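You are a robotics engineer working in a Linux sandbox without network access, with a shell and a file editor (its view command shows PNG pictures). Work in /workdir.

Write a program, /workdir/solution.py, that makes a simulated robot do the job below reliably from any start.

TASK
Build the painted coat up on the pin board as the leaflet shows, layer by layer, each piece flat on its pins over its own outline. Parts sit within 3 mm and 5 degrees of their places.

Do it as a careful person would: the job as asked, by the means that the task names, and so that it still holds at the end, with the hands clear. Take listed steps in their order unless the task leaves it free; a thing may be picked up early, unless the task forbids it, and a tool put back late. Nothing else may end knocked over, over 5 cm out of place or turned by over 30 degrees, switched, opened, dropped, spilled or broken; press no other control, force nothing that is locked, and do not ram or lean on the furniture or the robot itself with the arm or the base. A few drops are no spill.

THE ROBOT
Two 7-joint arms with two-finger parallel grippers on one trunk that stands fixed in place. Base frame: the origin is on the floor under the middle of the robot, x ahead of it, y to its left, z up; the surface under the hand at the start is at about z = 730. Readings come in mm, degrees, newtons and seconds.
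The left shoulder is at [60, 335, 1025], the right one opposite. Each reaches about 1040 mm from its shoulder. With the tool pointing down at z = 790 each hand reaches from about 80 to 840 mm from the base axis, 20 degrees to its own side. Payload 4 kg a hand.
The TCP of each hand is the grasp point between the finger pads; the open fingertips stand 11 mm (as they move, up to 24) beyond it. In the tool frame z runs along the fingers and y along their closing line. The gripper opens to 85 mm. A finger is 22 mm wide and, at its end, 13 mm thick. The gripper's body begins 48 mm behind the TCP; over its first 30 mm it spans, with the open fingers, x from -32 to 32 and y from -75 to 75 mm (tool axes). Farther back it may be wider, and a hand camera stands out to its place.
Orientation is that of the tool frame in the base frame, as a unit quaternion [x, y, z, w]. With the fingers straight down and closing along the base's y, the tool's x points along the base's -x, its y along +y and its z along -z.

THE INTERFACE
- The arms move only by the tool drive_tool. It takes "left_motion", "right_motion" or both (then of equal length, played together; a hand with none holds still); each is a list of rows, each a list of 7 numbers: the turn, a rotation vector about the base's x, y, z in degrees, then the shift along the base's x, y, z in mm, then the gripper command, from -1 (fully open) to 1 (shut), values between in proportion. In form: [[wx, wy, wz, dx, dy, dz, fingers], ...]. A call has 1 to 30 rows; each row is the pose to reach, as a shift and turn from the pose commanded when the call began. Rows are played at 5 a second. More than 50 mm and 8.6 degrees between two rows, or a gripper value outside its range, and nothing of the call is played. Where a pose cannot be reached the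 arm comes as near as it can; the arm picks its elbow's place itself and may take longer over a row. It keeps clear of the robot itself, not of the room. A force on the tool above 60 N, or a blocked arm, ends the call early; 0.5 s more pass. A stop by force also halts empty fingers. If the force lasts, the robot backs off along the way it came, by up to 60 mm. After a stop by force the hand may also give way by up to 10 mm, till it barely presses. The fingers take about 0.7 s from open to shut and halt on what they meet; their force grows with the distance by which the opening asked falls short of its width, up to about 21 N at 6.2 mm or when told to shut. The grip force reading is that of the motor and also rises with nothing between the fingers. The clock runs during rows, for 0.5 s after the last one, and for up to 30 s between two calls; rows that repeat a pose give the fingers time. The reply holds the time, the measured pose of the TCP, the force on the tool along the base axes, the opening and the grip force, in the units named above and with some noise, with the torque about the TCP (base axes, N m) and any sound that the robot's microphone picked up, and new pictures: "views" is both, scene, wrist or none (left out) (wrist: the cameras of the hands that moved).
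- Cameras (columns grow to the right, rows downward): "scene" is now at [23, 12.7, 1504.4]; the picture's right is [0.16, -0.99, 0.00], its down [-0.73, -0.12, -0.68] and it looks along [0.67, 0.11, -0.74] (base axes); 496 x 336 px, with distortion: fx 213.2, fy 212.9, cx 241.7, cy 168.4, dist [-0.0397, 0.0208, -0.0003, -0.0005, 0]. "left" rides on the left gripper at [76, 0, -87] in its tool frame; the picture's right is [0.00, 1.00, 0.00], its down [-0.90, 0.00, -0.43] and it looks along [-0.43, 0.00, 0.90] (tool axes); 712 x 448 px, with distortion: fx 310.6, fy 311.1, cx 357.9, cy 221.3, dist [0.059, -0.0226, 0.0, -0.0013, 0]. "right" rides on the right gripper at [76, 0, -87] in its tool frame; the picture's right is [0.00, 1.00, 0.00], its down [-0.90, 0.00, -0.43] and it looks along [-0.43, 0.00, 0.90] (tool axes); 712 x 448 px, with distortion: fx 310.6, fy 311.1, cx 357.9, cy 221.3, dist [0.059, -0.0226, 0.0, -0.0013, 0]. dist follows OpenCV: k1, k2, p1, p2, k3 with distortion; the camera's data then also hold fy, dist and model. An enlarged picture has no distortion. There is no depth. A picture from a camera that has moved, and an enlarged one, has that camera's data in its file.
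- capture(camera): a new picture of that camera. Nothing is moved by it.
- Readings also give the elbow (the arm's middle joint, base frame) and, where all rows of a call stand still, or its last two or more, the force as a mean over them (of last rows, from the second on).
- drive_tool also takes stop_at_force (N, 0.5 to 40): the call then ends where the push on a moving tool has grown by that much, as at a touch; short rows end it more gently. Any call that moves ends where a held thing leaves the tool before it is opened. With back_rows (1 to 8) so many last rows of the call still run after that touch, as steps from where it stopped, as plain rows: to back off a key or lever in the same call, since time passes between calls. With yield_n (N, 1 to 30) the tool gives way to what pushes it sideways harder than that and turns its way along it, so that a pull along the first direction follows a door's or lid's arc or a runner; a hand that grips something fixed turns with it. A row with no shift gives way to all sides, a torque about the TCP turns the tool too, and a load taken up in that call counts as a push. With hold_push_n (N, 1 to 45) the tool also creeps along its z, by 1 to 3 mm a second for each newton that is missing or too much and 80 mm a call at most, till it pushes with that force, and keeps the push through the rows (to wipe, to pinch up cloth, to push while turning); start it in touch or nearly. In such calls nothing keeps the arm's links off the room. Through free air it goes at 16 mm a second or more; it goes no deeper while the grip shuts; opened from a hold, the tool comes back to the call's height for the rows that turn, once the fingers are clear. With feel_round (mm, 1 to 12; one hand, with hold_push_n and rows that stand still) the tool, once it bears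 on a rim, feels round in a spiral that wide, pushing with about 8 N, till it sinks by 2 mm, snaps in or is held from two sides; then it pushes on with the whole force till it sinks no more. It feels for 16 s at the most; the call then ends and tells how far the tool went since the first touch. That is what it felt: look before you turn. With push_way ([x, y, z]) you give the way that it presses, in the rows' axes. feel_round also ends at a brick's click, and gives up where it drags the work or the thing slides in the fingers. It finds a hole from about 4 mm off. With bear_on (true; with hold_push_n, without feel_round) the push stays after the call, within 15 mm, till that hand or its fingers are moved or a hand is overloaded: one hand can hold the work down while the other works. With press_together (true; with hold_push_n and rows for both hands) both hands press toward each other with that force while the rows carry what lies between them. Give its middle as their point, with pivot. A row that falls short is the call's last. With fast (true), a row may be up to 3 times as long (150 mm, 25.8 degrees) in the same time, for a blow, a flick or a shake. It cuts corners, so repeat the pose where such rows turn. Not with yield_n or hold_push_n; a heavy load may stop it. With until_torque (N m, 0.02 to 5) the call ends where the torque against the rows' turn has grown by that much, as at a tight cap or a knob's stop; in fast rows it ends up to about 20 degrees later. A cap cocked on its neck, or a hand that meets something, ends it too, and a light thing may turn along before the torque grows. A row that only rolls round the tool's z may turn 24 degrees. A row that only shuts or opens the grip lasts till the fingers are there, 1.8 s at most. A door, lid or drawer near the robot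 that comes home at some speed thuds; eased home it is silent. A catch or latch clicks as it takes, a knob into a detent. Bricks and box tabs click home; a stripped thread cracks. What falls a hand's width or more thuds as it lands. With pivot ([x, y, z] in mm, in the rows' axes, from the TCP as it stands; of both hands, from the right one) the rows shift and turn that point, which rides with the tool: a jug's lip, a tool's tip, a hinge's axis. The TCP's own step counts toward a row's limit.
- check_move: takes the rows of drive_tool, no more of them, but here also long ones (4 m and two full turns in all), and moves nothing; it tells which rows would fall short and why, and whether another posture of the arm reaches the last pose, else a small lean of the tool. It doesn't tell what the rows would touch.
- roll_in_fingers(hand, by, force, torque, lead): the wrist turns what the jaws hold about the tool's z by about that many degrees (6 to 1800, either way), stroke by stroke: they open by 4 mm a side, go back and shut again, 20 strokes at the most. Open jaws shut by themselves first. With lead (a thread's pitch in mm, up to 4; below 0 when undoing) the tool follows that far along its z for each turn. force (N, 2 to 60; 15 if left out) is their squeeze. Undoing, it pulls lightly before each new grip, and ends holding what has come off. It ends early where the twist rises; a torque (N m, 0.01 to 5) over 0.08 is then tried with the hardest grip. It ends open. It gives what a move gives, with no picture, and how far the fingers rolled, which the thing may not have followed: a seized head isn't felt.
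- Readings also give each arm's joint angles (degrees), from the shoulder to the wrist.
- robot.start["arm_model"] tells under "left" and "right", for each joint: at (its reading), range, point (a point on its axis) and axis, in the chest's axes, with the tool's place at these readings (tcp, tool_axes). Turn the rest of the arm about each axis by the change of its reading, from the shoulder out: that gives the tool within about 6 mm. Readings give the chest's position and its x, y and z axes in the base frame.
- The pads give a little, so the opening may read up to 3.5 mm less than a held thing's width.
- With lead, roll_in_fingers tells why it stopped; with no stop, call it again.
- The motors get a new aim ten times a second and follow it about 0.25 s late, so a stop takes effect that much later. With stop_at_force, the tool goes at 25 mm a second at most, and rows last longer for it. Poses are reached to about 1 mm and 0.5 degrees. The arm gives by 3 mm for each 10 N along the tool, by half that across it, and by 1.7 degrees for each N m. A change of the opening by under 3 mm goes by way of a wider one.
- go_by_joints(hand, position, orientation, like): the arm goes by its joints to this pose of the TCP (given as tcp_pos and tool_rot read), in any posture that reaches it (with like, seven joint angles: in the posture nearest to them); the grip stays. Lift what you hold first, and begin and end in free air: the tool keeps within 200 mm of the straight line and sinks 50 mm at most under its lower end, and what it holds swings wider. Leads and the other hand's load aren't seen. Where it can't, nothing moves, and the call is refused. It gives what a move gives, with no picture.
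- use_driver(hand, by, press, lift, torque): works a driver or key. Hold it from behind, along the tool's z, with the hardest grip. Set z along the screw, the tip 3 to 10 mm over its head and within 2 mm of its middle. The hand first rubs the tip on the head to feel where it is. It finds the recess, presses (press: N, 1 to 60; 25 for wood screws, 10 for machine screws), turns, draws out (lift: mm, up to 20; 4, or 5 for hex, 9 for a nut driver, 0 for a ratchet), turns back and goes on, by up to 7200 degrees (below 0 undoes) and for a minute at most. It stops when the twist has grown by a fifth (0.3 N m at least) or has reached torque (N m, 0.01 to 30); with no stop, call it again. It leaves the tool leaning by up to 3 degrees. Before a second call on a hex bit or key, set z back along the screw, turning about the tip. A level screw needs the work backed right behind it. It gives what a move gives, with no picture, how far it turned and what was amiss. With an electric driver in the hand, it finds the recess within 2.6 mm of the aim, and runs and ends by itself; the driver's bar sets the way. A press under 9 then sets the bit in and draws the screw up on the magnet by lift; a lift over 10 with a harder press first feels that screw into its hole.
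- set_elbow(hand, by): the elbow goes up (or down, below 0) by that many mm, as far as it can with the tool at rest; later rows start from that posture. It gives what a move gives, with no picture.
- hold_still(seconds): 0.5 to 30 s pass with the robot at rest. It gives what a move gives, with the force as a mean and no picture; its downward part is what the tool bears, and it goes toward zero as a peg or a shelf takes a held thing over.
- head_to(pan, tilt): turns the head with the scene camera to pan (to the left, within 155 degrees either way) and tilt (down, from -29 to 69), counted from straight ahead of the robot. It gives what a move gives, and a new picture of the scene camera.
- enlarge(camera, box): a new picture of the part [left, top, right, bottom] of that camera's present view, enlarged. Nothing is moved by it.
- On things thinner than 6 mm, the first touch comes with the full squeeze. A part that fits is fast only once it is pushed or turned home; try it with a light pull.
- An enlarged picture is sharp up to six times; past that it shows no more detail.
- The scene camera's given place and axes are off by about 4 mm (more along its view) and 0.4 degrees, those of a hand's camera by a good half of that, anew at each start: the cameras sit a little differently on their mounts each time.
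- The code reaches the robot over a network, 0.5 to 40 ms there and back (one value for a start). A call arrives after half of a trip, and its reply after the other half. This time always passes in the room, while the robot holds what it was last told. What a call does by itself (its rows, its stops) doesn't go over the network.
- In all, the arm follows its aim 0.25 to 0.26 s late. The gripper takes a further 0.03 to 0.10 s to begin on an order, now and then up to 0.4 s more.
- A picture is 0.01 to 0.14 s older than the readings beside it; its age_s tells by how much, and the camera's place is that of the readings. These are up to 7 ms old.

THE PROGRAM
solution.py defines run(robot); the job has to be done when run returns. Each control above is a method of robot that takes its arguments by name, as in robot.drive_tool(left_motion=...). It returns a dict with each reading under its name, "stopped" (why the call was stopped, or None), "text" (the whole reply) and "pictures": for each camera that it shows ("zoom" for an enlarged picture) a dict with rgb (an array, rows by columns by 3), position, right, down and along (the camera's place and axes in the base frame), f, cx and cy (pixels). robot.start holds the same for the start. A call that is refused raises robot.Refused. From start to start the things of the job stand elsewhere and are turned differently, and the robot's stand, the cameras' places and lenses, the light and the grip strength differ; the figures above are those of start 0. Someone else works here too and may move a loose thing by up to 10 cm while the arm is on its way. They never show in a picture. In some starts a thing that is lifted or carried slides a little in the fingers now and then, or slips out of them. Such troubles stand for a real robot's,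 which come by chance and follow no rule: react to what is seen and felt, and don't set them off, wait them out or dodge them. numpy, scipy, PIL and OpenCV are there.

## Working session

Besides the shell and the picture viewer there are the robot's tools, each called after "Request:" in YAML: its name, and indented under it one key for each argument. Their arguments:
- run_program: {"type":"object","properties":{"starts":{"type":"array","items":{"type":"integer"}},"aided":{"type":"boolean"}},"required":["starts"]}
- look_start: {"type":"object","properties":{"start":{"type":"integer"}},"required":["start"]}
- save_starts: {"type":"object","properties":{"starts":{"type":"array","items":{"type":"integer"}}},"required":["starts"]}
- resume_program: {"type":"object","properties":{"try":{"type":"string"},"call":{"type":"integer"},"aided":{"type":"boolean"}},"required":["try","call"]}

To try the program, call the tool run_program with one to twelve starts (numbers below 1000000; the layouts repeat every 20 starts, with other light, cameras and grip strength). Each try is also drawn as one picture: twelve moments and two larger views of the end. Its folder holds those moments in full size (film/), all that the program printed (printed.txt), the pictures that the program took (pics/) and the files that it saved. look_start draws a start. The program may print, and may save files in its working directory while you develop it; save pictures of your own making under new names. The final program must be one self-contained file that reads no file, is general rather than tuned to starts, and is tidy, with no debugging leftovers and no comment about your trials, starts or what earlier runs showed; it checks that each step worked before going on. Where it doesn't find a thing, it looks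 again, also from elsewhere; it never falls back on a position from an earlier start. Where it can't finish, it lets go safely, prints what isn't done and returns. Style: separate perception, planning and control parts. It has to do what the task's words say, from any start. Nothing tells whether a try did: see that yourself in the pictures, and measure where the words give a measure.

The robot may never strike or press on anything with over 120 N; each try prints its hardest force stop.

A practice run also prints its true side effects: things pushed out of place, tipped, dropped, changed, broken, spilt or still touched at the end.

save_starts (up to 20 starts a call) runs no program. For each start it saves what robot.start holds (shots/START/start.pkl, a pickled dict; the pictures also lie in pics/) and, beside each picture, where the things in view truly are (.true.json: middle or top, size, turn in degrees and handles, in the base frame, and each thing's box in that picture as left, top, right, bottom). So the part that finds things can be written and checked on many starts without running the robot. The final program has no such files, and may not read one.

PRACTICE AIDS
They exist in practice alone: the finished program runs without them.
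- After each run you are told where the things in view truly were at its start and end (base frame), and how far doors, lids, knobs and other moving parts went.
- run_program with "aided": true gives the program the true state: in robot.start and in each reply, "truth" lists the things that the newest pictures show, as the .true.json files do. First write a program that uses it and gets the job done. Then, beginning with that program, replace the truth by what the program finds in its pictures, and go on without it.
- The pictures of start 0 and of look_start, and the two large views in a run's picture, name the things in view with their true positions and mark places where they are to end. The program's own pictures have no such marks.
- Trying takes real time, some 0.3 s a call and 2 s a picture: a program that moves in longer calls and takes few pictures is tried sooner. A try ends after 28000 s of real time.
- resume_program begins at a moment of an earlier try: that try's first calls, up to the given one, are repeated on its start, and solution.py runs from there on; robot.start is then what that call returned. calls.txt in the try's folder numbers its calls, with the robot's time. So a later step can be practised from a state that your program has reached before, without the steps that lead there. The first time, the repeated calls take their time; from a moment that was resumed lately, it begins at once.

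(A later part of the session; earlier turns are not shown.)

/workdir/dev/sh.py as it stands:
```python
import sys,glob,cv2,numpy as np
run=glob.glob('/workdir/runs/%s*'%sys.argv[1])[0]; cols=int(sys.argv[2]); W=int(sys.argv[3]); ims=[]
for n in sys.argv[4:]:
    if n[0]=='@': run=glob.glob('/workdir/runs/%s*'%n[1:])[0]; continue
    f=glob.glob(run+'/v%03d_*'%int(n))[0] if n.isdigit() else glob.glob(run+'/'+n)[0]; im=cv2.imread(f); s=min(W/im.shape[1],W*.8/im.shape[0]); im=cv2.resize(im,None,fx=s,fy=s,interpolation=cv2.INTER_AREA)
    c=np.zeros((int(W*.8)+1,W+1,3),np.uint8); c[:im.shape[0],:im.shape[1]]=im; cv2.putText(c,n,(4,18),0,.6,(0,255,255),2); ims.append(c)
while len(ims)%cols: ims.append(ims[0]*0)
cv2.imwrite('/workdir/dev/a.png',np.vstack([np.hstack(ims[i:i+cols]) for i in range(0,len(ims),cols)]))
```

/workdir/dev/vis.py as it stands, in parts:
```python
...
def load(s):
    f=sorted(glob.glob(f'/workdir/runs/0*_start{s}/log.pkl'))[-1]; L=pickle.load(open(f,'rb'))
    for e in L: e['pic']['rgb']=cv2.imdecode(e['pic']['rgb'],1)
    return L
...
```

```bash
cd /workdir && grep -E -B3 -A3 "stopped|TEXT" runs/024_start28/log.txt | cut -c1-260 | head -50; grep -E -B1 -A2 "stopped|TEXT" runs/024_start29/log.txt | cut -c1-260 | head; echo; sed -n '/===== brown skirt panel 0/,/===== belt 0/p' runs/024_start31/log.txt | grep -v -E "steadied|marks|look_over" | cut -c1-190; grep review runs/024_start31/log.txt | cut -c1-100; grep -A14 "TROUBLE.*row 1" runs/024_start31/log.txt | grep -E "File" | cut -c1-100
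```

```text
[225]    at grasp [-1.   -0.15  0.28 -0.43  0.24 -0.03] 41.6
[226]    gripped 31.09 30.7
[227] lay_down [439.22  29.39 737.38] [487.66 -38.8  765.7   68.86   7.86  -3.05] slant 30.0 drop -0.0
[229] stopped stopped in row 17 (left hand): the force on the tool changed by as much as was asked; the  [0.2, 0.1, 0.4] [439.32  29.78 766.27]
[232] ===== collar 3
[237] look_over {'collar': 0.85}
[238]       steadied 0.99 0.98 [-0.16 -0.14 -0.84 -1.86  0.96  0.05]
--
[573]    measure #145 belt q 0.12 seen 1.00 [312.06 463.79 746.19] tilt 49.9
[574] TROUBLE belt the left arm did not get where it was sent 
[574] ===== belt 5
[576] stopped stopped in row 5 (left hand): the arm was blocked (hand on something outside); the command [-1.0, 1.4, -6.9] [623.72 412.48 910.87]
[577] untangled [-34.6, 15.4, 1.6, 101.1, -0.5, 63.5, 1.2] [379.52 558.78 980.27]
[582] survey {'belt ties': 0.52, 'belt': 0.34}
[584] look_over {'belt ties': 0.61}
--
[709] scan [440.98 240.69 737.34] [array([656., 327., 746.]), array([644., 325., 746.])]
[710] TROUBLE belt the left arm did not get where it was sent 
[710] ===== belt 8
[712] stopped stopped in row 4 (left hand): the force on the tool passed its limit at 67 N (the readings [-0.8, -0.7, -1.5] [633.62 395.98 908.37]
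[713] untangled [-33.9, 15.4, 2.6, 101.2, -0.8, 63.5, 1.6] [379.12 558.88 980.17]
[718] survey {'belt ties': 0.52}
[721] scan [ 437.69 -120.54  737.38] []
--
[844]    measure #229 belt BACK q 0.48 seen 1.00 [398.45 322.05 747.96] tilt 54.0
[845] TROUBLE belt the left arm did not get where it was sent 
[845] ===== belt 11
[847] stopped stopped in row 5 (left hand): the force on the tool passed its limit at 62 N (the readings [0.8, -4.5, -2.3] [631.02 399.98 914.57]
[848] untangled [-34.8, 15.1, 1.1, 101.5, -0.3, 63.0, 0.9] [379.52 558.28 980.37]
[853] survey {'belt ties': 0.52}
[856] scan [ 439.74 -121.73  737.38] []
[485] ===== belt 5
[487] stopped stopped in row 6 (left hand): the arm was blocked; the commanded pose is now the measured  [0.2, 0.1, 0.3] [610.1  509.24 961.15]
[488] untangled [-34.8, 15.3, 1.3, 101.3, -0.4, 63.2, 1.4] [379.6  558.74 980.95]
[493] survey {'belt ties': 0.6}

[333] ===== brown skirt panel 0
[337]    measure #75 brown skirt panel q 0.95 seen 1.00 [ 503.37 -430.39  746.64] tilt 0.0
[337] grasp right 34.21 5.0 2.79 [456.46 -18.23 762.89 275.02   0.    -0.01] [384.8   30.12 792.91 152.9    0.     0.  ]
[339]    measure #76 brown skirt panel q 0.96 seen 0.81 [ 503.88 -430.36  746.65] tilt 0.0
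[341]    settle [ 0.05 -0.64 -0.49  0.02  0.16 -0.  ] 1
[342]    at grasp [ 0.35  0.76  0.51  0.02  0.16 -0.  ] 44.8
[343]    gripped 34.21 34.2
[344]    in_hand #77 brown skirt panel q 0.93 seen 0.60 [ 504.1  -430.48  746.64] tilt 0.0 [ 0.21 -0.12 -0.02  0.01 -0.   -0.17] 34.2 
[347]    in_hand #78 brown skirt panel q 0.91 seen 0.60 [ 440.69 -137.19  813.55] tilt 0.4 [-0.39  0.52  0.01 -0.    0.01  0.15] 34.2 
[348]    board #79  q 0.98 seen 0.18 [ 480.1  -118.94  749.56] tilt 0.0 [ 0.24 -0.18 -0.09 -0.   -0.01 -0.  ]
[351]    in_hand #80 brown skirt panel q 0.90 seen 0.60 [ 441.42 -138.74  799.21] tilt 0.2 [ 0.09 -0.   -0.01 -0.   -0.    0.06] 34.2 
[352]    board #81  q 0.98 seen 0.16 [ 480.11 -118.98  749.55] tilt 0.0 [ 0.01 -0.04 -0.11 -0.01 -0.01 -0.01]
[352]    settle [-0.09  0.08 -0.18  0.19 -0.12  0.33] 0
[352]    ready 20.0 0.82
[353]       sink [ 392.7 -142.6  809.4]
[354]       sink [ 392.6 -142.4  806.2]
[355]       sink [ 392.6 -142.4  798.9]
[356]       sink [ 392.5 -142.3  791.5]
[357]       sink [ 392.4 -142.6  790.6]
[357]    DOWN brown skirt panel 0 [ 0.45  0.06 -1.64  0.21  0.05 -0.1 ]
[361]    board #82  q 0.97 seen 0.30 [ 479.79 -118.85  749.59] tilt 0.0 [-0.32  0.14 -0.07 -0.    0.    0.02]
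[362]    placed #83 brown skirt panel q 0.93 seen 0.82 [ 19.49 -38.73  26.33] tilt 0.1 [ 0.15  0.03 -0.67 -0.03  0.1  -0.32] 0.9
[362] ===== belt 0
[602]    review #137 belt ties q 0.81 seen 0.98 [ 461.09 -105.59  785.66] tilt 0.0
[602]    review #138 belt q 0.92 seen 0.78 [ 504.83 -119.21  785.67] tilt 0.0
[602]    review #139 brown skirt panel q 0.75 seen 0.54 [ 441.27 -138.5   776.66] tilt 0.0
[602]    review #140 chestnut skirt panel q 0.96 seen 0.52 [444.14 -95.95 776.65] tilt 0.0
[602]    review #141 collar q 0.94 seen 1.00 [ 568.74 -127.4   776.66] tilt 0.0
[602]    review #142 bodice q 0.81 seen 0.74 [ 522.83 -117.04  776.67] tilt 0.0
[602]    review #143 underlayer q 0.99 seen 0.10 [ 475.89 -118.46  767.66] tilt 0.0
[602]    review #144 right sleeve q 0.97 seen 0.50 [ 495.88 -160.69  758.65] tilt 0.0
[602]    review #145 left sleeve q 0.98 seen 0.51 [500.84 -77.83 758.64] tilt 0.0
  File "solution.py", line 1980, in persist
  File "solution.py", line 1928, in advance
  File "solution.py", line 2065, in thread
  File "solution.py", line 2035, in f
```

```bash
cd /workdir && sed -n '/===== belt 0/,$p' runs/024_start31/log.txt | grep -E "=====|grasp|gripped|lay_down|drag|pressed|stopped|DROPPED|measure.*q (0.[6-9]|1)" | cut -c1-170; cd dev; python - <<'E'
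import pickle,numpy as np
np.set_printoptions(precision=1,suppress=True,linewidth=200)
st,R=pickle.load(open('/workdir/runs/024_start28/rec.pkl','rb'))
for i in list(range(569,578))+list(range(706,713)):
    n,k,e=R[i]
    if n!='enlarge' and n!='capture': print(i+1,n,len(k.get('left_motion',[])),e['left_tcp_pos'],e['left_tool_rot'],e['left_joint angles'],e['left_elbow'],e['left_ft_force'],e['stopped'])
E
python sh.py 024_start31 3 520 83 139 film/*end*
```

```text
[362] ===== belt 0
[366]    measure #84 belt q 1.00 seen 1.00 [ 352.13 -419.9   746.65] tilt 0.0
[366] grasp right 14.15 5.0 2.4 [308.64 -14.06 765.4   70.53   0.     0.  ] [489.07  24.65 804.4  248.36  -0.     0.  ]
[368]    measure #85 belt q 1.00 seen 1.00 [ 352.35 -419.19  746.65] tilt 0.0
[371]    at grasp [-0.49  0.44  0.7   0.16 -0.05 -0.24] 24.1
[372]    gripped 14.15 14.0
[377] DROPPED belt 122.63
[377] ===== belt 1
[386]    measure #87 belt q 1.00 seen 1.00 [ 471.76 -269.98  746.64] tilt 0.0
[386] grasp right 46.7 5.0 1.51 [417.12   8.88 761.35  94.02  -0.     0.  ] [495.01  25.94 800.36 155.58   0.     0.  ]
[388]    measure #88 belt q 1.00 seen 1.00 [ 471.77 -270.11  746.65] tilt 0.0
[391]    at grasp [-0.17  0.03 -0.34 -0.02  0.16 -0.17] 56.3
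[392]    gripped 46.7 46.6
[396] DROPPED belt 160.77
[396] ===== belt 2
[405]    measure #90 belt q 0.90 seen 1.00 [ 466.16 -219.73  748.66] tilt 9.7
[418]    measure #95 belt BACK q 0.99 seen 1.00 [ 465.5  -220.73  746.65] tilt 0.0
[419] grasp left 14.15 3.5 5.59 [678.95 -56.04 764.57  70.66  42.46 -14.91] [616.54 -43.76 803.58 310.77 -34.08 -29.39]
[422]    measure #96 belt BACK q 0.93 seen 1.00 [ 466.16 -219.85  746.66] tilt 0.0
[425]    at grasp [-0.91 -0.55  0.21 -0.36 -0.11 -0.03] 21.1
[426]    gripped 14.15 13.5
[427] lay_down [ 489.68 -243.99  737.63] [714.85 -54.07 778.56 234.04  52.99 -37.67] slant 70.0 drop 0.0
[433] ===== belt 3
[439]    measure #97 belt q 1.00 seen 1.00 [ 488.54 -242.92  746.65] tilt 0.0
[439] grasp right 14.15 5.0 2.4 [428.92  12.44 765.65 169.04   2.28  11.78] [490.04  24.93 804.66 248.08 -11.13   4.48]
[441]    measure #98 belt q 1.00 seen 1.00 [ 488.58 -242.97  746.65] tilt 0.0
[445]    at grasp [ 0.49 -0.25  0.46  0.31  0.07  0.05] 24.3
[446]    gripped 14.15 13.9
[451] DROPPED belt 61.44
[451] ===== belt 4
[460]    measure #100 belt q 1.00 seen 1.00 [ 465.59 -221.52  746.65] tilt 0.0
[460] grasp right 46.7 3.5 3.51 [421.33  15.79 763.17  91.83 -11.99  -0.38] [493.31  26.03 802.18 155.49  -4.98 -10.92]
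[462]    measure #101 belt q 1.00 seen 1.00 [ 465.48 -221.27  746.65] tilt 0.0
[466]    at grasp [-0.07  1.38  1.57  0.07  0.03 -0.01] 53.5
[467]    gripped 46.7 46.3
[484] ===== belt ties 0
[488]    measure #109 belt ties q 0.98 seen 1.00 [ 422.23 -476.29  745.2 ] tilt 9.0
[488] grasp right 25.97 5.0 0.28 [396.43 -23.14 759.98 295.65   7.99   4.15] [451.12  30.44 802.54 148.07   0.     0.  ]
[490]    measure #110 belt ties q 0.98 seen 1.00 [ 422.54 -476.55  746.06] tilt 8.6
[495]    at grasp [-0.62 -1.13  0.06  0.    0.1   0.02] 36.2
[496]    gripped 25.97 25.3
[501] DROPPED belt ties 10.79
[501] ===== belt ties 1
[514]    measure #114 belt ties q 0.98 seen 1.00 [ 472.62 -166.17  777.14] tilt 19.3
[514] grasp right 25.42 5.0 2.28 [454.57  21.19 798.93 163.92   9.63  -6.72] [475.74  28.65 804.33 149.85   6.03  10.38]
[516]    measure #115 belt ties q 0.98 seen 0.91 [ 472.78 -166.31  776.85] tilt 18.3
[519]    at grasp [ 0.72  0.34  0.13  0.02  0.16 -0.01] 35.4
[520]    gripped 25.42 25.1
    e = arm.robot.drive_tool(**{arm.side + '_motion': rows}); arm.read(e); arm.aim = arm.tool if e['stopped'] else rest[-1]
[522] ===== belt ties 2
[523] lay_down [ 464.88 -249.31  737.63] [434.13  11.4  765.39 168.63   2.45  11.64] slant 0.01 drop -0.0
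[531]    measure #117 belt ties q 0.98 seen 1.00 [ 469.54 -248.02  746.64] tilt 0.0
[531] grasp right 25.68 5.0 0.08 [420.24  11.74 763.54 167.79  -0.     0.  ] [463.14  29.54 802.55 148.97   0.     0.  ]
[533]    measure #118 belt ties q 0.98 seen 1.00 [ 468.96 -248.08  746.64] tilt 0.0
[535]    at grasp [ 0.06 -0.34 -0.56 -0.23  0.33 -0.02] 36.3
[536]    gripped 25.68 25.5
[540] DROPPED belt ties 160.77
[540] ===== belt ties 3
[553]    measure #122 belt ties q 0.96 seen 1.00 [ 470.37 -172.31  767.65] tilt 0.0
[553] grasp right 63.2 5.0 2.37 [439.94  20.35 779.1  246.63  -0.01  -0.01] [459.87  28.62 797.1  241.39  -0.     0.  ]
[555]    measure #123 belt ties q 0.87 seen 1.00 [ 470.71 -172.53  767.66] tilt 0.0
[557]    at grasp [ 0.23  0.37  1.2  -0.09 -0.08 -0.01] 73.1
[558]    gripped 63.2 62.4
[560] lay_down [ 465.13 -243.63  737.63] [421.28  11.45 757.06 258.33   0.13   0.06] slant 0.01 drop -0.0
[562] stopped stopped in row 18 (right hand): the force on the tool changed by as much as was asked; the [-0.5, 0.2, -0.1] [ 472.  -250.8  757.3]
[565] ===== belt ties 4
[570]    measure #125 belt ties q 0.99 seen 1.00 [ 468.77 -241.15  746.64] tilt 0.0
[570] grasp right 25.42 5.0 0.56 [432.59  12.3  763.55 166.18   0.    -0.01] [473.54  28.81 802.57 149.7    0.     0.  ]
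[572]    measure #126 belt ties q 0.99 seen 1.00 [ 468.44 -241.53  746.65] tilt 0.0
[574]    at grasp [ 0.13  0.79 -0.14 -0.11  0.24 -0.14] 35.0
[575]    gripped 25.42 25.1
[598] ===== last look 0
[602] ===== hands 0
571 drive_tool 6 [399.1, 391.9, 908.6] [-0.684, 0.729, -0.003, 0.002] [-38.0, 18.9, -34.5, 116.4, 14.0, 48.3, 89.3] [159.0, 415.2, 1423.3] [-0.1, -0.1, -0.6] None
574 drive_tool 10 [635.9, 403.9, 908.7] [-0.696, 0.718, -0.016, 0.013] [-21.7, 44.9, -27.9, 70.4, 20.7, 67.3, 85.3] [334.0, 447.4, 1326.2] [-39.2, 0.1, 1.6] None
575 drive_tool 1 [636.0, 403.9, 908.7] [-0.696, 0.717, -0.016, 0.014] [-21.6, 44.9, -27.9, 70.4, 20.7, 67.2, 85.2] [328.8, 444.7, 1323.0] [-38.3, -0.6, -0.1] None
576 drive_tool 5 [623.8, 412.7, 910.9] [-0.67, 0.741, 0.033, 0.004] [-20.3, 45.9, -28.3, 67.8, 24.0, 73.7, 87.5] [341.0, 439.1, 1320.4] [-1.0, 1.4, -6.9] stopped in row 5 (left hand): the arm was blocked (hand on something outside); the commanded pose is now the measured one
577 go_by_joints 0 [379.6, 559.0, 980.3] [0.953, 0.303, 0.0, 0.0] [-34.6, 15.4, 1.6, 101.1, -0.5, 63.5, 1.2] [149.5, 396.3, 1433.8] [-0.3, 0.8, -0.2] None
578 drive_tool 2 [379.8, 558.9, 980.2] [0.955, 0.297, -0.001, 0.0] [-34.6, 15.5, 1.5, 101.1, -0.4, 63.5, 1.7] [149.5, 396.3, 1433.8] [-0.3, -0.1, -0.5] None
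710 drive_tool 12 [635.7, 388.7, 907.8] [-0.685, 0.728, -0.004, 0.016] [-19.8, 45.2, -28.7, 70.2, 22.6, 68.2, 84.1] [339.8, 435.8, 1323.2] [-40.5, -18.2, 3.3] None
711 drive_tool 1 [635.9, 389.0, 907.7] [-0.684, 0.729, -0.004, 0.018] [-19.8, 45.2, -28.6, 70.4, 22.7, 68.0, 84.1] [335.3, 435.6, 1323.2] [-40.8, -18.3, 2.4] None
712 drive_tool 5 [633.7, 396.2, 908.4] [-0.666, 0.745, 0.018, 0.036] [-18.3, 44.3, -27.3, 71.4, 25.0, 68.1, 85.1] [333.4, 427.3, 1327.7] [-0.8, -0.7, -1.5] stopped in row 4 (left hand): the force on the tool passed its limit at 67 N (the readings are from after the stop); the commanded pose is now the measured one
713 go_by_joints 0 [379.2, 559.1, 980.2] [0.953, 0.302, 0.0, 0.0] [-33.9, 15.4, 2.6, 101.2, -0.8, 63.5, 1.6] [149.5, 398.4, 1429.0] [0.1, -0.1, 0.6] NoneTraceback (most recent call last):
  File "/workdir/dev/sh.py", line 5, in <module>
    f=glob.glob(run+'/v%03d_*'%int(n))[0] if n.isdigit() else glob.glob(run+'/'+n)[0]; im=cv2.imread(f); s=min(W/im.shape[1],W*.8/im.shape[0]); im=cv2.resize(im,None,fx=s,fy=s,interpolation=cv2.INTER_AREA)
                                                              ~~~~~~~~~~~~~~~~~~~~^^^
IndexError: list index out of range
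```

```bash
cd /workdir && ls runs/024_start28/film | head -20
```

```text
00_0s.png
01_66s.png
02_165s.png
03_262s.png
04_397s.png
05_732s.png
06_869s.png
07_1083s.png
08_1272s.png
09_1517s.png
10_1857s.png
11_1962s.png
```

```bash
cd /workdir && wc -l src/*.py && cat src/1_head.py
```

```text
  347 src/1_head.py
  419 src/2_see.py
  461 src/3_plan.py
  782 src/4_do.py
 2009 total
"""Builds the painted coat on the pin board, layer by layer.

Sections: the kit, geometry, perception, planning, control. Lengths are in mm
and angles in degrees; a pose is a 4 x 4 matrix.
"""
from collections import defaultdict, namedtuple
from contextlib import suppress
from functools import cached_property, lru_cache, partial
from itertools import cycle

import cv2
import numpy as np
from numpy.linalg import inv, norm
from scipy.linalg import block_diag
from scipy.spatial.transform import Rotation

# ----------------------------------------------------------------------------
# The kit, as the leaflet and the print on the board show it.
# Board frame: origin in the middle of the top face, y toward the collar.
# ----------------------------------------------------------------------------

TABLE_HEIGHT = 730.0
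MAT_SIZE = (700.0, 340.0, 8.0)
BOARD_SIZE = (155.8, 209.9, 12.0)
BOARD_MIDDLE = (0.25, 0.1)
BOARD_HEIGHT = TABLE_HEIGHT + MAT_SIZE[2] + BOARD_SIZE[2]
LEAFLET_SIZE, LEAFLET_LEAN = (420.0, 297.0), 27.0
THICKNESS, HOLE_RADIUS, PIN_RADIUS = 9.0, 2.35, 2.0
PIN_TIP = 2.0  # how far a pin stands out of the last piece on it

# x, y and height of each pin.
PINS = np.array([
    (1.29, 90.82, 29), (14.21, 90.83, 29), (-53.28, 57.07, 11), (47.96, 55.91, 11),
    (-53.33, -19.41, 11), (54.71, -16.09, 11), (-13.93, 45.81, 29), (17.01, 44.14, 29),
    (-13.95, 25.0, 38), (13.64, 24.99, 38), (-18.46, 8.69, 38), (-5.5, 8.67, 38),
    (-26.27, -80.24, 29), (19.81, -75.73, 29)])

# Name, layer, paint, pins and outline of each piece, in the order of building.
KIT = [
    ("left sleeve", 1, "green", (2, 4), [
        (-31.87, 88.64), (-44.30, 85.23), (-56.70, 75.11), (-64.05, 60.46), (-63.49, 38.05),
        (-58.01, 19.96), (-66.35, -1.37), (-66.96, -28.37), (-54.57, -41.93), (-37.77, -45.34),
        (-21.79, -40.82), (-23.79, 20.85), (-19.39, 43.79), (-18.32, 84.09)]),
    ("right sleeve", 1, "green", (3, 5), [
        (34.50, 84.09), (20.84, 80.66), (23.33, 37.54), (20.76, -38.54), (36.59, -41.99),
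        (53.55, -40.84), (67.08, -27.35), (66.62, 2.70), (57.06, 28.89), (59.24, 43.52),
        (54.84, 64.80), (45.76, 78.43)]),
    ("underlayer", 2, "green", (0, 1, 6, 7, 8, 9, 10, 11, 12, 13), [
        (-4.79, 97.67), (-6.33, 88.77), (-25.60, 87.44), (-25.88, 71.46), (-20.94, 43.73),
        (-23.28, 22.10), (-29.30, -12.74), (-34.67, -88.24), (-33.44, -90.13), (29.98, -90.23),
        (31.30, -88.11), (26.64, -13.25), (20.89, 20.11), (22.72, 43.99), (27.20, 65.62),
        (28.37, 82.91), (20.65, 86.38), (19.95, 97.59)]),
    ("bodice", 3, "red", (6, 7), [
        (-16.14, 63.12), (-27.60, 57.97), (-47.11, 36.82), (-32.44, 18.23), (-24.40, 33.41),
        (23.30, 33.43), (24.94, 36.49), (32.90, 21.12), (44.69, 31.18), (33.47, 51.24),
        (24.39, 60.36), (15.69, 57.67), (6.42, 50.26), (-6.09, 61.51)]),
    ("collar", 3, "violet", (0, 1), [
        (-6.02, 98.64), (-6.09, 84.10), (7.48, 76.17), (22.14, 85.21), (21.01, 98.65)]),
    ("chestnut skirt panel", 3, "red", (8, 10, 11, 12), [
        (-22.51, 31.39), (-23.64, 20.14), (-29.94, 8.42), (-37.21, -12.01), (-42.48, -33.67),
        (-45.69, -63.85), (-48.29, -98.29), (-16.10, -97.69), (-11.92, -72.00), (-3.61, -28.65),
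        (0.30, 5.62), (-0.32, 31.33)]),
    ("brown skirt panel", 3, "red", (9, 13), [
        (1.49, 31.22), (3.55, -23.01), (6.54, -97.04), (40.87, -98.09), (38.16, -58.60),
        (31.84, -7.23), (26.36, 8.11), (21.13, 19.18), (21.56, 31.24)]),
    ("belt", 4, "cream", (8, 9), [
        (-23.54, 31.76), (-23.51, 18.20), (0.00, 17.66), (23.21, 18.21), (22.64, 32.35),
        (-0.93, 30.68)]),
    ("belt ties", 4, "cream", (10, 11), [
        (-24.04, 15.56), (-26.18, -68.47), (-17.67, -65.57), (-14.99, 1.86), (-7.93, 1.85),
        (-7.55, -47.68), (0.46, -43.69), (0.69, 15.45)]),
]

# Colours as (log R/G, log B/G, log G), counted from the colour of the mat.
COLOURS = [
    ("green", (-0.08, -0.40, -0.20)), ("green", (-0.12, -0.21, -0.20)),
    ("green", (-0.09, -0.10, -0.10)), ("red", (0.53, -0.25, -0.50)),
    ("red", (0.35, -0.15, -0.62)), ("red", (0.24, -0.08, -0.30)),
    ("violet", (0.20, 0.21, -0.40)), ("cream", (0.09, -0.29, 0.25)),
    ("cream", (0.04, -0.21, 0.40)), ("cream", (-0.03, -0.14, 0.50)),
    ("wood", (0.16, -0.31, 0.20)), ("wood", (0.18, -0.34, -0.10)), ("other", (0.20, -0.35, -0.70)),
    ("mat", (0.0, 0.0, 0.0)), ("table", (0.04, -0.08, 0.20)),
    ("other", (0.02, -0.04, -0.70)), ("other", (0.01, -0.03, 0.47)),
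]

# Weights on log R, G, B that are higher on a surface than on what lies around it.
CONTRASTS = {
    "green": [(-2.0, 3.0, -1.0)], "red": [(2.0, -3.0, 1.0)], "violet": [(0.5, -2.5, 2.0)],
    "cream": [(-0.7, 2.1, -0.7), (-3.0, 5.0, -2.0)], "wood": [(1.0, 1.5, -2.0)],
    "white": [(0.0, 0.0, 1.0)], "mat": [(-3.0, 0.0, 3.0)], "light": [(0.15, 0.15, 0.15)],
}

# Weights on log R, G, B that tell bare wood from cream paint, and what they give for each.
HUE, WOOD_HUE, CREAM_HUE = (1.0, -1.43, 0.43), 0.03, -0.025


# ----------------------------------------------------------------------------
# Geometry
# ----------------------------------------------------------------------------

CIRCLE = np.array([(np.cos(k * np.pi / 6), np.sin(k * np.pi / 6)) for k in range(12)])


def shift(x=0.0, y=0.0, z=0.0):
    pose = np.eye(4)
    pose[:3, 3] = x, y, z
    return pose


def turn(x=0.0, y=0.0, z=0.0):
    """The pose that turns by this rotation vector."""
    pose = np.eye(4)
    pose[:3, :3] = cv2.Rodrigues(np.radians([x, y, z]))[0]
    return pose


def frame(x_axis, y_axis, z_axis, origin):
    pose = shift(*origin)
    pose[:3, :3] = Rotation.from_matrix(np.array([x_axis, y_axis, z_axis]).T).as_matrix()
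    return pose


def at(pose, origin):
    """The same orientation at another place."""
    return shift(*(np.asarray(origin) - pose[:3, 3])) @ pose


def apply(pose, points):
    return np.asarray(points) @ pose[:3, :3].T + pose[:3, 3]


def rotation_vector(pose):
    return Rotation.from_matrix(pose[:3, :3]).as_rotvec(degrees=True)


def difference(pose, start):
    """Shift and turn, about the parent's axes, that lead from start to pose."""
    return np.r_[pose[:3, 3] - start[:3, 3], rotation_vector(pose @ inv(start))]


def nudged(pose, step):
    return at(turn(*step[3:]) @ pose, pose[:3, 3] + step[:3])


def gap(pose, other):
    """How far two poses are apart, a degree counting as about a millimetre."""
    step = difference(pose, other)
    return norm(step[:3]) + 50.0 * np.radians(norm(step[3:]))


def wrap(angle):
    return (angle + 180.0) % 360.0 - 180.0


def heading(pose):
    return np.degrees(np.arctan2(pose[1, 0] - pose[0, 1], pose[0, 0] + pose[1, 1]))


def tilt(pose):
    return np.degrees(np.arccos(np.clip(pose[2, 2], -1.0, 1.0)))


def levelled(pose):
    return at(turn(z=heading(pose)), pose[:3, 3])


def raised(points, z=0.0):
    """Points of a plane as points in space."""
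    points = np.asarray(points, float)
    return np.concatenate([points, np.full(points.shape[:-1] + (1,), z)], axis=-1)


def rectangle(width, height):
    return np.array([(-1, -1), (1, -1), (1, 1), (-1, 1)]) * [width / 2, height / 2]


def grid(*axes):
    return np.stack(np.meshgrid(*axes, indexing="ij"), axis=-1).reshape(-1, len(axes))


def sides(polygon):
    """Start, direction, outward normal and length of each side."""
    for start, end in zip(polygon, np.roll(polygon, -1, axis=0)):
        length = norm(end - start)
        along = (end - start) / length
        yield start, along, np.array([along[1], -along[0]]), length


def rim(polygon, spacing, trim=0.0):
    """Points along a polygon's sides, with their outward normals."""
    points, normals = [], []
    for start, along, normal, length in sides(polygon):
        if length > 2.5 * trim:
            steps = np.linspace(trim, length - trim, max(2, int(length / spacing) + 1))
            points.append(start + steps[:, None] * along)
            normals.append(np.tile(normal, (len(steps), 1)))
    return np.concatenate(points), np.concatenate(normals)


def depth_inside(polygon, points):
    """How far each point lies inside a polygon (below 0: outside)."""
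    contour = np.asarray(polygon, np.float32)
    return np.array([cv2.pointPolygonTest(contour, (float(p[0]), float(p[1])), True)
                     for p in points])


def fill(image, polygon, value):
    cv2.fillPoly(image, [np.round(np.clip(polygon, -1e4, 1e4) * 16).astype(np.int32)],
                 value, shift=4)


def box(xs, ys, zs):
    return grid(*[np.array(ends, float) for ends in (xs, ys, zs)])


def fingertip(opening):
    """How far the fingertips stand beyond the TCP."""
    return np.sqrt(57.15 ** 2 - (opening / 2 - 5.5) ** 2) - 32.9


def hand_blocks(opening):
    """The hand as boxes in the tool frame: fingers, their links, then the rest."""
    tip, half = fingertip(opening), opening / 2
    paired = [((-11, 11), (half, half + 13.5), (tip - 37, tip)),
              ((-15, 15), (half, half + 32), (tip - 56, tip - 37)),
              ((-20, 20), (half, 75), (-85, -33))]
    blocks = [box(xs, side * np.array(ys), zs) for xs, ys, zs in paired for side in (1, -1)]
    return blocks + [box((-20, 20), (-half - 1, half + 1), (-80, -46)),
                     box((-62, 100), (-25, 25), (-125, -78)),
                     box((-50, 50), (-50, 50), (-300, -85))]


class Edges:
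    """Edge points of a flat face; the contrast falls along their normals.

    An outline is a list of such edges. Where a wall under the face looks like
    the face, its foot is the edge on the side toward the camera.
    """

    def __init__(self, contrast, rims, wall=0.0):
        self.contrast, self.wall = contrast, wall
        self.points = raised(np.concatenate([points for points, _ in rims]))
        self.normals = raised(np.concatenate([normals for _, normals in rims]))


class Face:
    """A side of a piece that can lie uppermost; its frame lies in the middle of it.

    paintward is the way in which the piece's painted side looks.
    """

    on_edge = False

    def __init__(self, piece, paint, polygon, holes, paintward, thickness=THICKNESS):
        self.piece, self.paint, self.polygon, self.holes = piece, paint, polygon, holes
        self.paintward, self.thickness = np.array(paintward, float), thickness
        self.radius = norm(polygon, axis=1).max()
        self.corners = np.r_[raised(polygon), raised(polygon, -thickness)]
        self.edge = rim(polygon, np.clip(self.radius / 35, 0.8, 2.0), trim=1.0)
        self.outline = [Edges(paint, [self.edge], wall=thickness * (paint == "wood"))]
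        if len(holes):
            self.outline.append(
                Edges("light", [(hole + HOLE_RADIUS * CIRCLE, -CIRCLE) for hole in holes]))
        cells = grid(*[np.arange(-self.radius, self.radius, 3.0)] * 2)
        cells = np.r_[cells[depth_inside(polygon, cells) > 0], rim(polygon, 3.0)[0]]
        self.underside = raised(cells, -thickness)


class Stand(Face):
    """The top of a piece that stands on edge, taken as a box whose four sides count alike."""

    on_edge = True

    def __init__(self, piece, length, height):
        super().__init__(piece, "wood", rectangle(length, THICKNESS), (), (0, 1, 0), height)
        points, normals = rim(rectangle(1.0, 1.0), 0.06, trim=0.12)
        self.outline = [Edges("wood", [(points * (length, THICKNESS), normals)], wall=height)]


class Piece(Face):
    """A piece of the coat, as its painted face."""

    def __init__(self, name, layer, paint, pins, outline):
        moments = cv2.moments(np.array(outline, np.float32))
        middle = np.array([moments["m10"], moments["m01"]]) / moments["m00"]
        polygon, holes = np.array(outline) - middle, PINS[list(pins), :2] - middle
        super().__init__(self, paint, polygon, holes, (0, 0, 1))
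        self.name, self.place = name, shift(*middle, layer * THICKNESS)
        self.entries = PINS[list(pins), 2] - (layer - 1) * THICKNESS  # pin tips over its place
        back = Face(self, "wood", polygon[::-1] * (-1, 1), holes * (-1, 1), (0, 0, -1))
        self.faces = [self, back, *[Stand(self, *size) for size in standing_sizes(polygon)]]


def standing_sizes(polygon):
    """Length and height of a piece in the ways that it may stand on edge and that look unlike."""
    sizes = []
    for start, along, normal, length in sides(cv2.convexHull(np.float32(polygon))[:, 0]):
        span, height = np.ptp(polygon @ along), np.ptp(polygon @ normal)
        stable = 3.0 < -start @ along < length - 3.0 and height < 40.0
        if stable and all(abs(span - other) > 2.0 for other, _ in sizes):
            sizes.append((span, height))
    return sizes


def distance(face, pose, other):
    """How far a piece's corners are apart in two poses."""
    return norm(apply(pose, face.corners) - apply(other, face.corners), axis=1).max()


PIECES = [Piece(*entry) for entry in KIT]
BOARD = rectangle(*BOARD_SIZE[:2]) + BOARD_MIDDLE
MAT = rectangle(*MAT_SIZE[:2])
LEAFLET = rectangle(*LEAFLET_SIZE) + (0.0, LEAFLET_SIZE[1] / 2)
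PRINTS = [piece.polygon + piece.place[:2, 3] for piece in PIECES]


def board_outline():
    """The edges of the board's white: its rim and the rim of the printed coat."""
    rims = [rim(BOARD, 3.0, trim=3.0)]
    for polygon in PRINTS:
        points, normals = rim(polygon, 2.0, trim=1.0)
        bare = np.max([depth_inside(p, points + 2 * normals) for p in PRINTS], axis=0) < -1.5
        rims.append((points[bare], -normals[bare]))
    return [Edges("white", rims)]


def seated_outline(piece):
    """The edges of a piece in its place that don't border on its own colour."""
    points, normals = piece.edge
    beyond = points + 2.5 * normals + piece.place[:2, 3]
    plain = np.ones(len(points), bool)
    for other, polygon in zip(PIECES[:PIECES.index(piece)], PRINTS):
        if other.paint == piece.paint:
            plain &= depth_inside(polygon, beyond) < -1.0
    return [Edges(piece.paint, [(points[plain], normals[plain])])]


def is_covered(piece):
    """Whether a piece of a higher layer lies over this one in the finished coat."""
    points = apply(piece.place, piece.underside)
    return any(other.place[2, 3] > piece.place[2, 3] and depth_inside(polygon, points).max() > 0
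               for other, polygon in zip(PIECES, PRINTS))


BOARD_OUTLINE = board_outline()
MAT_OUTLINE = [Edges("mat", [rim(MAT, 6.0, trim=6.0)], wall=MAT_SIZE[2])]
```

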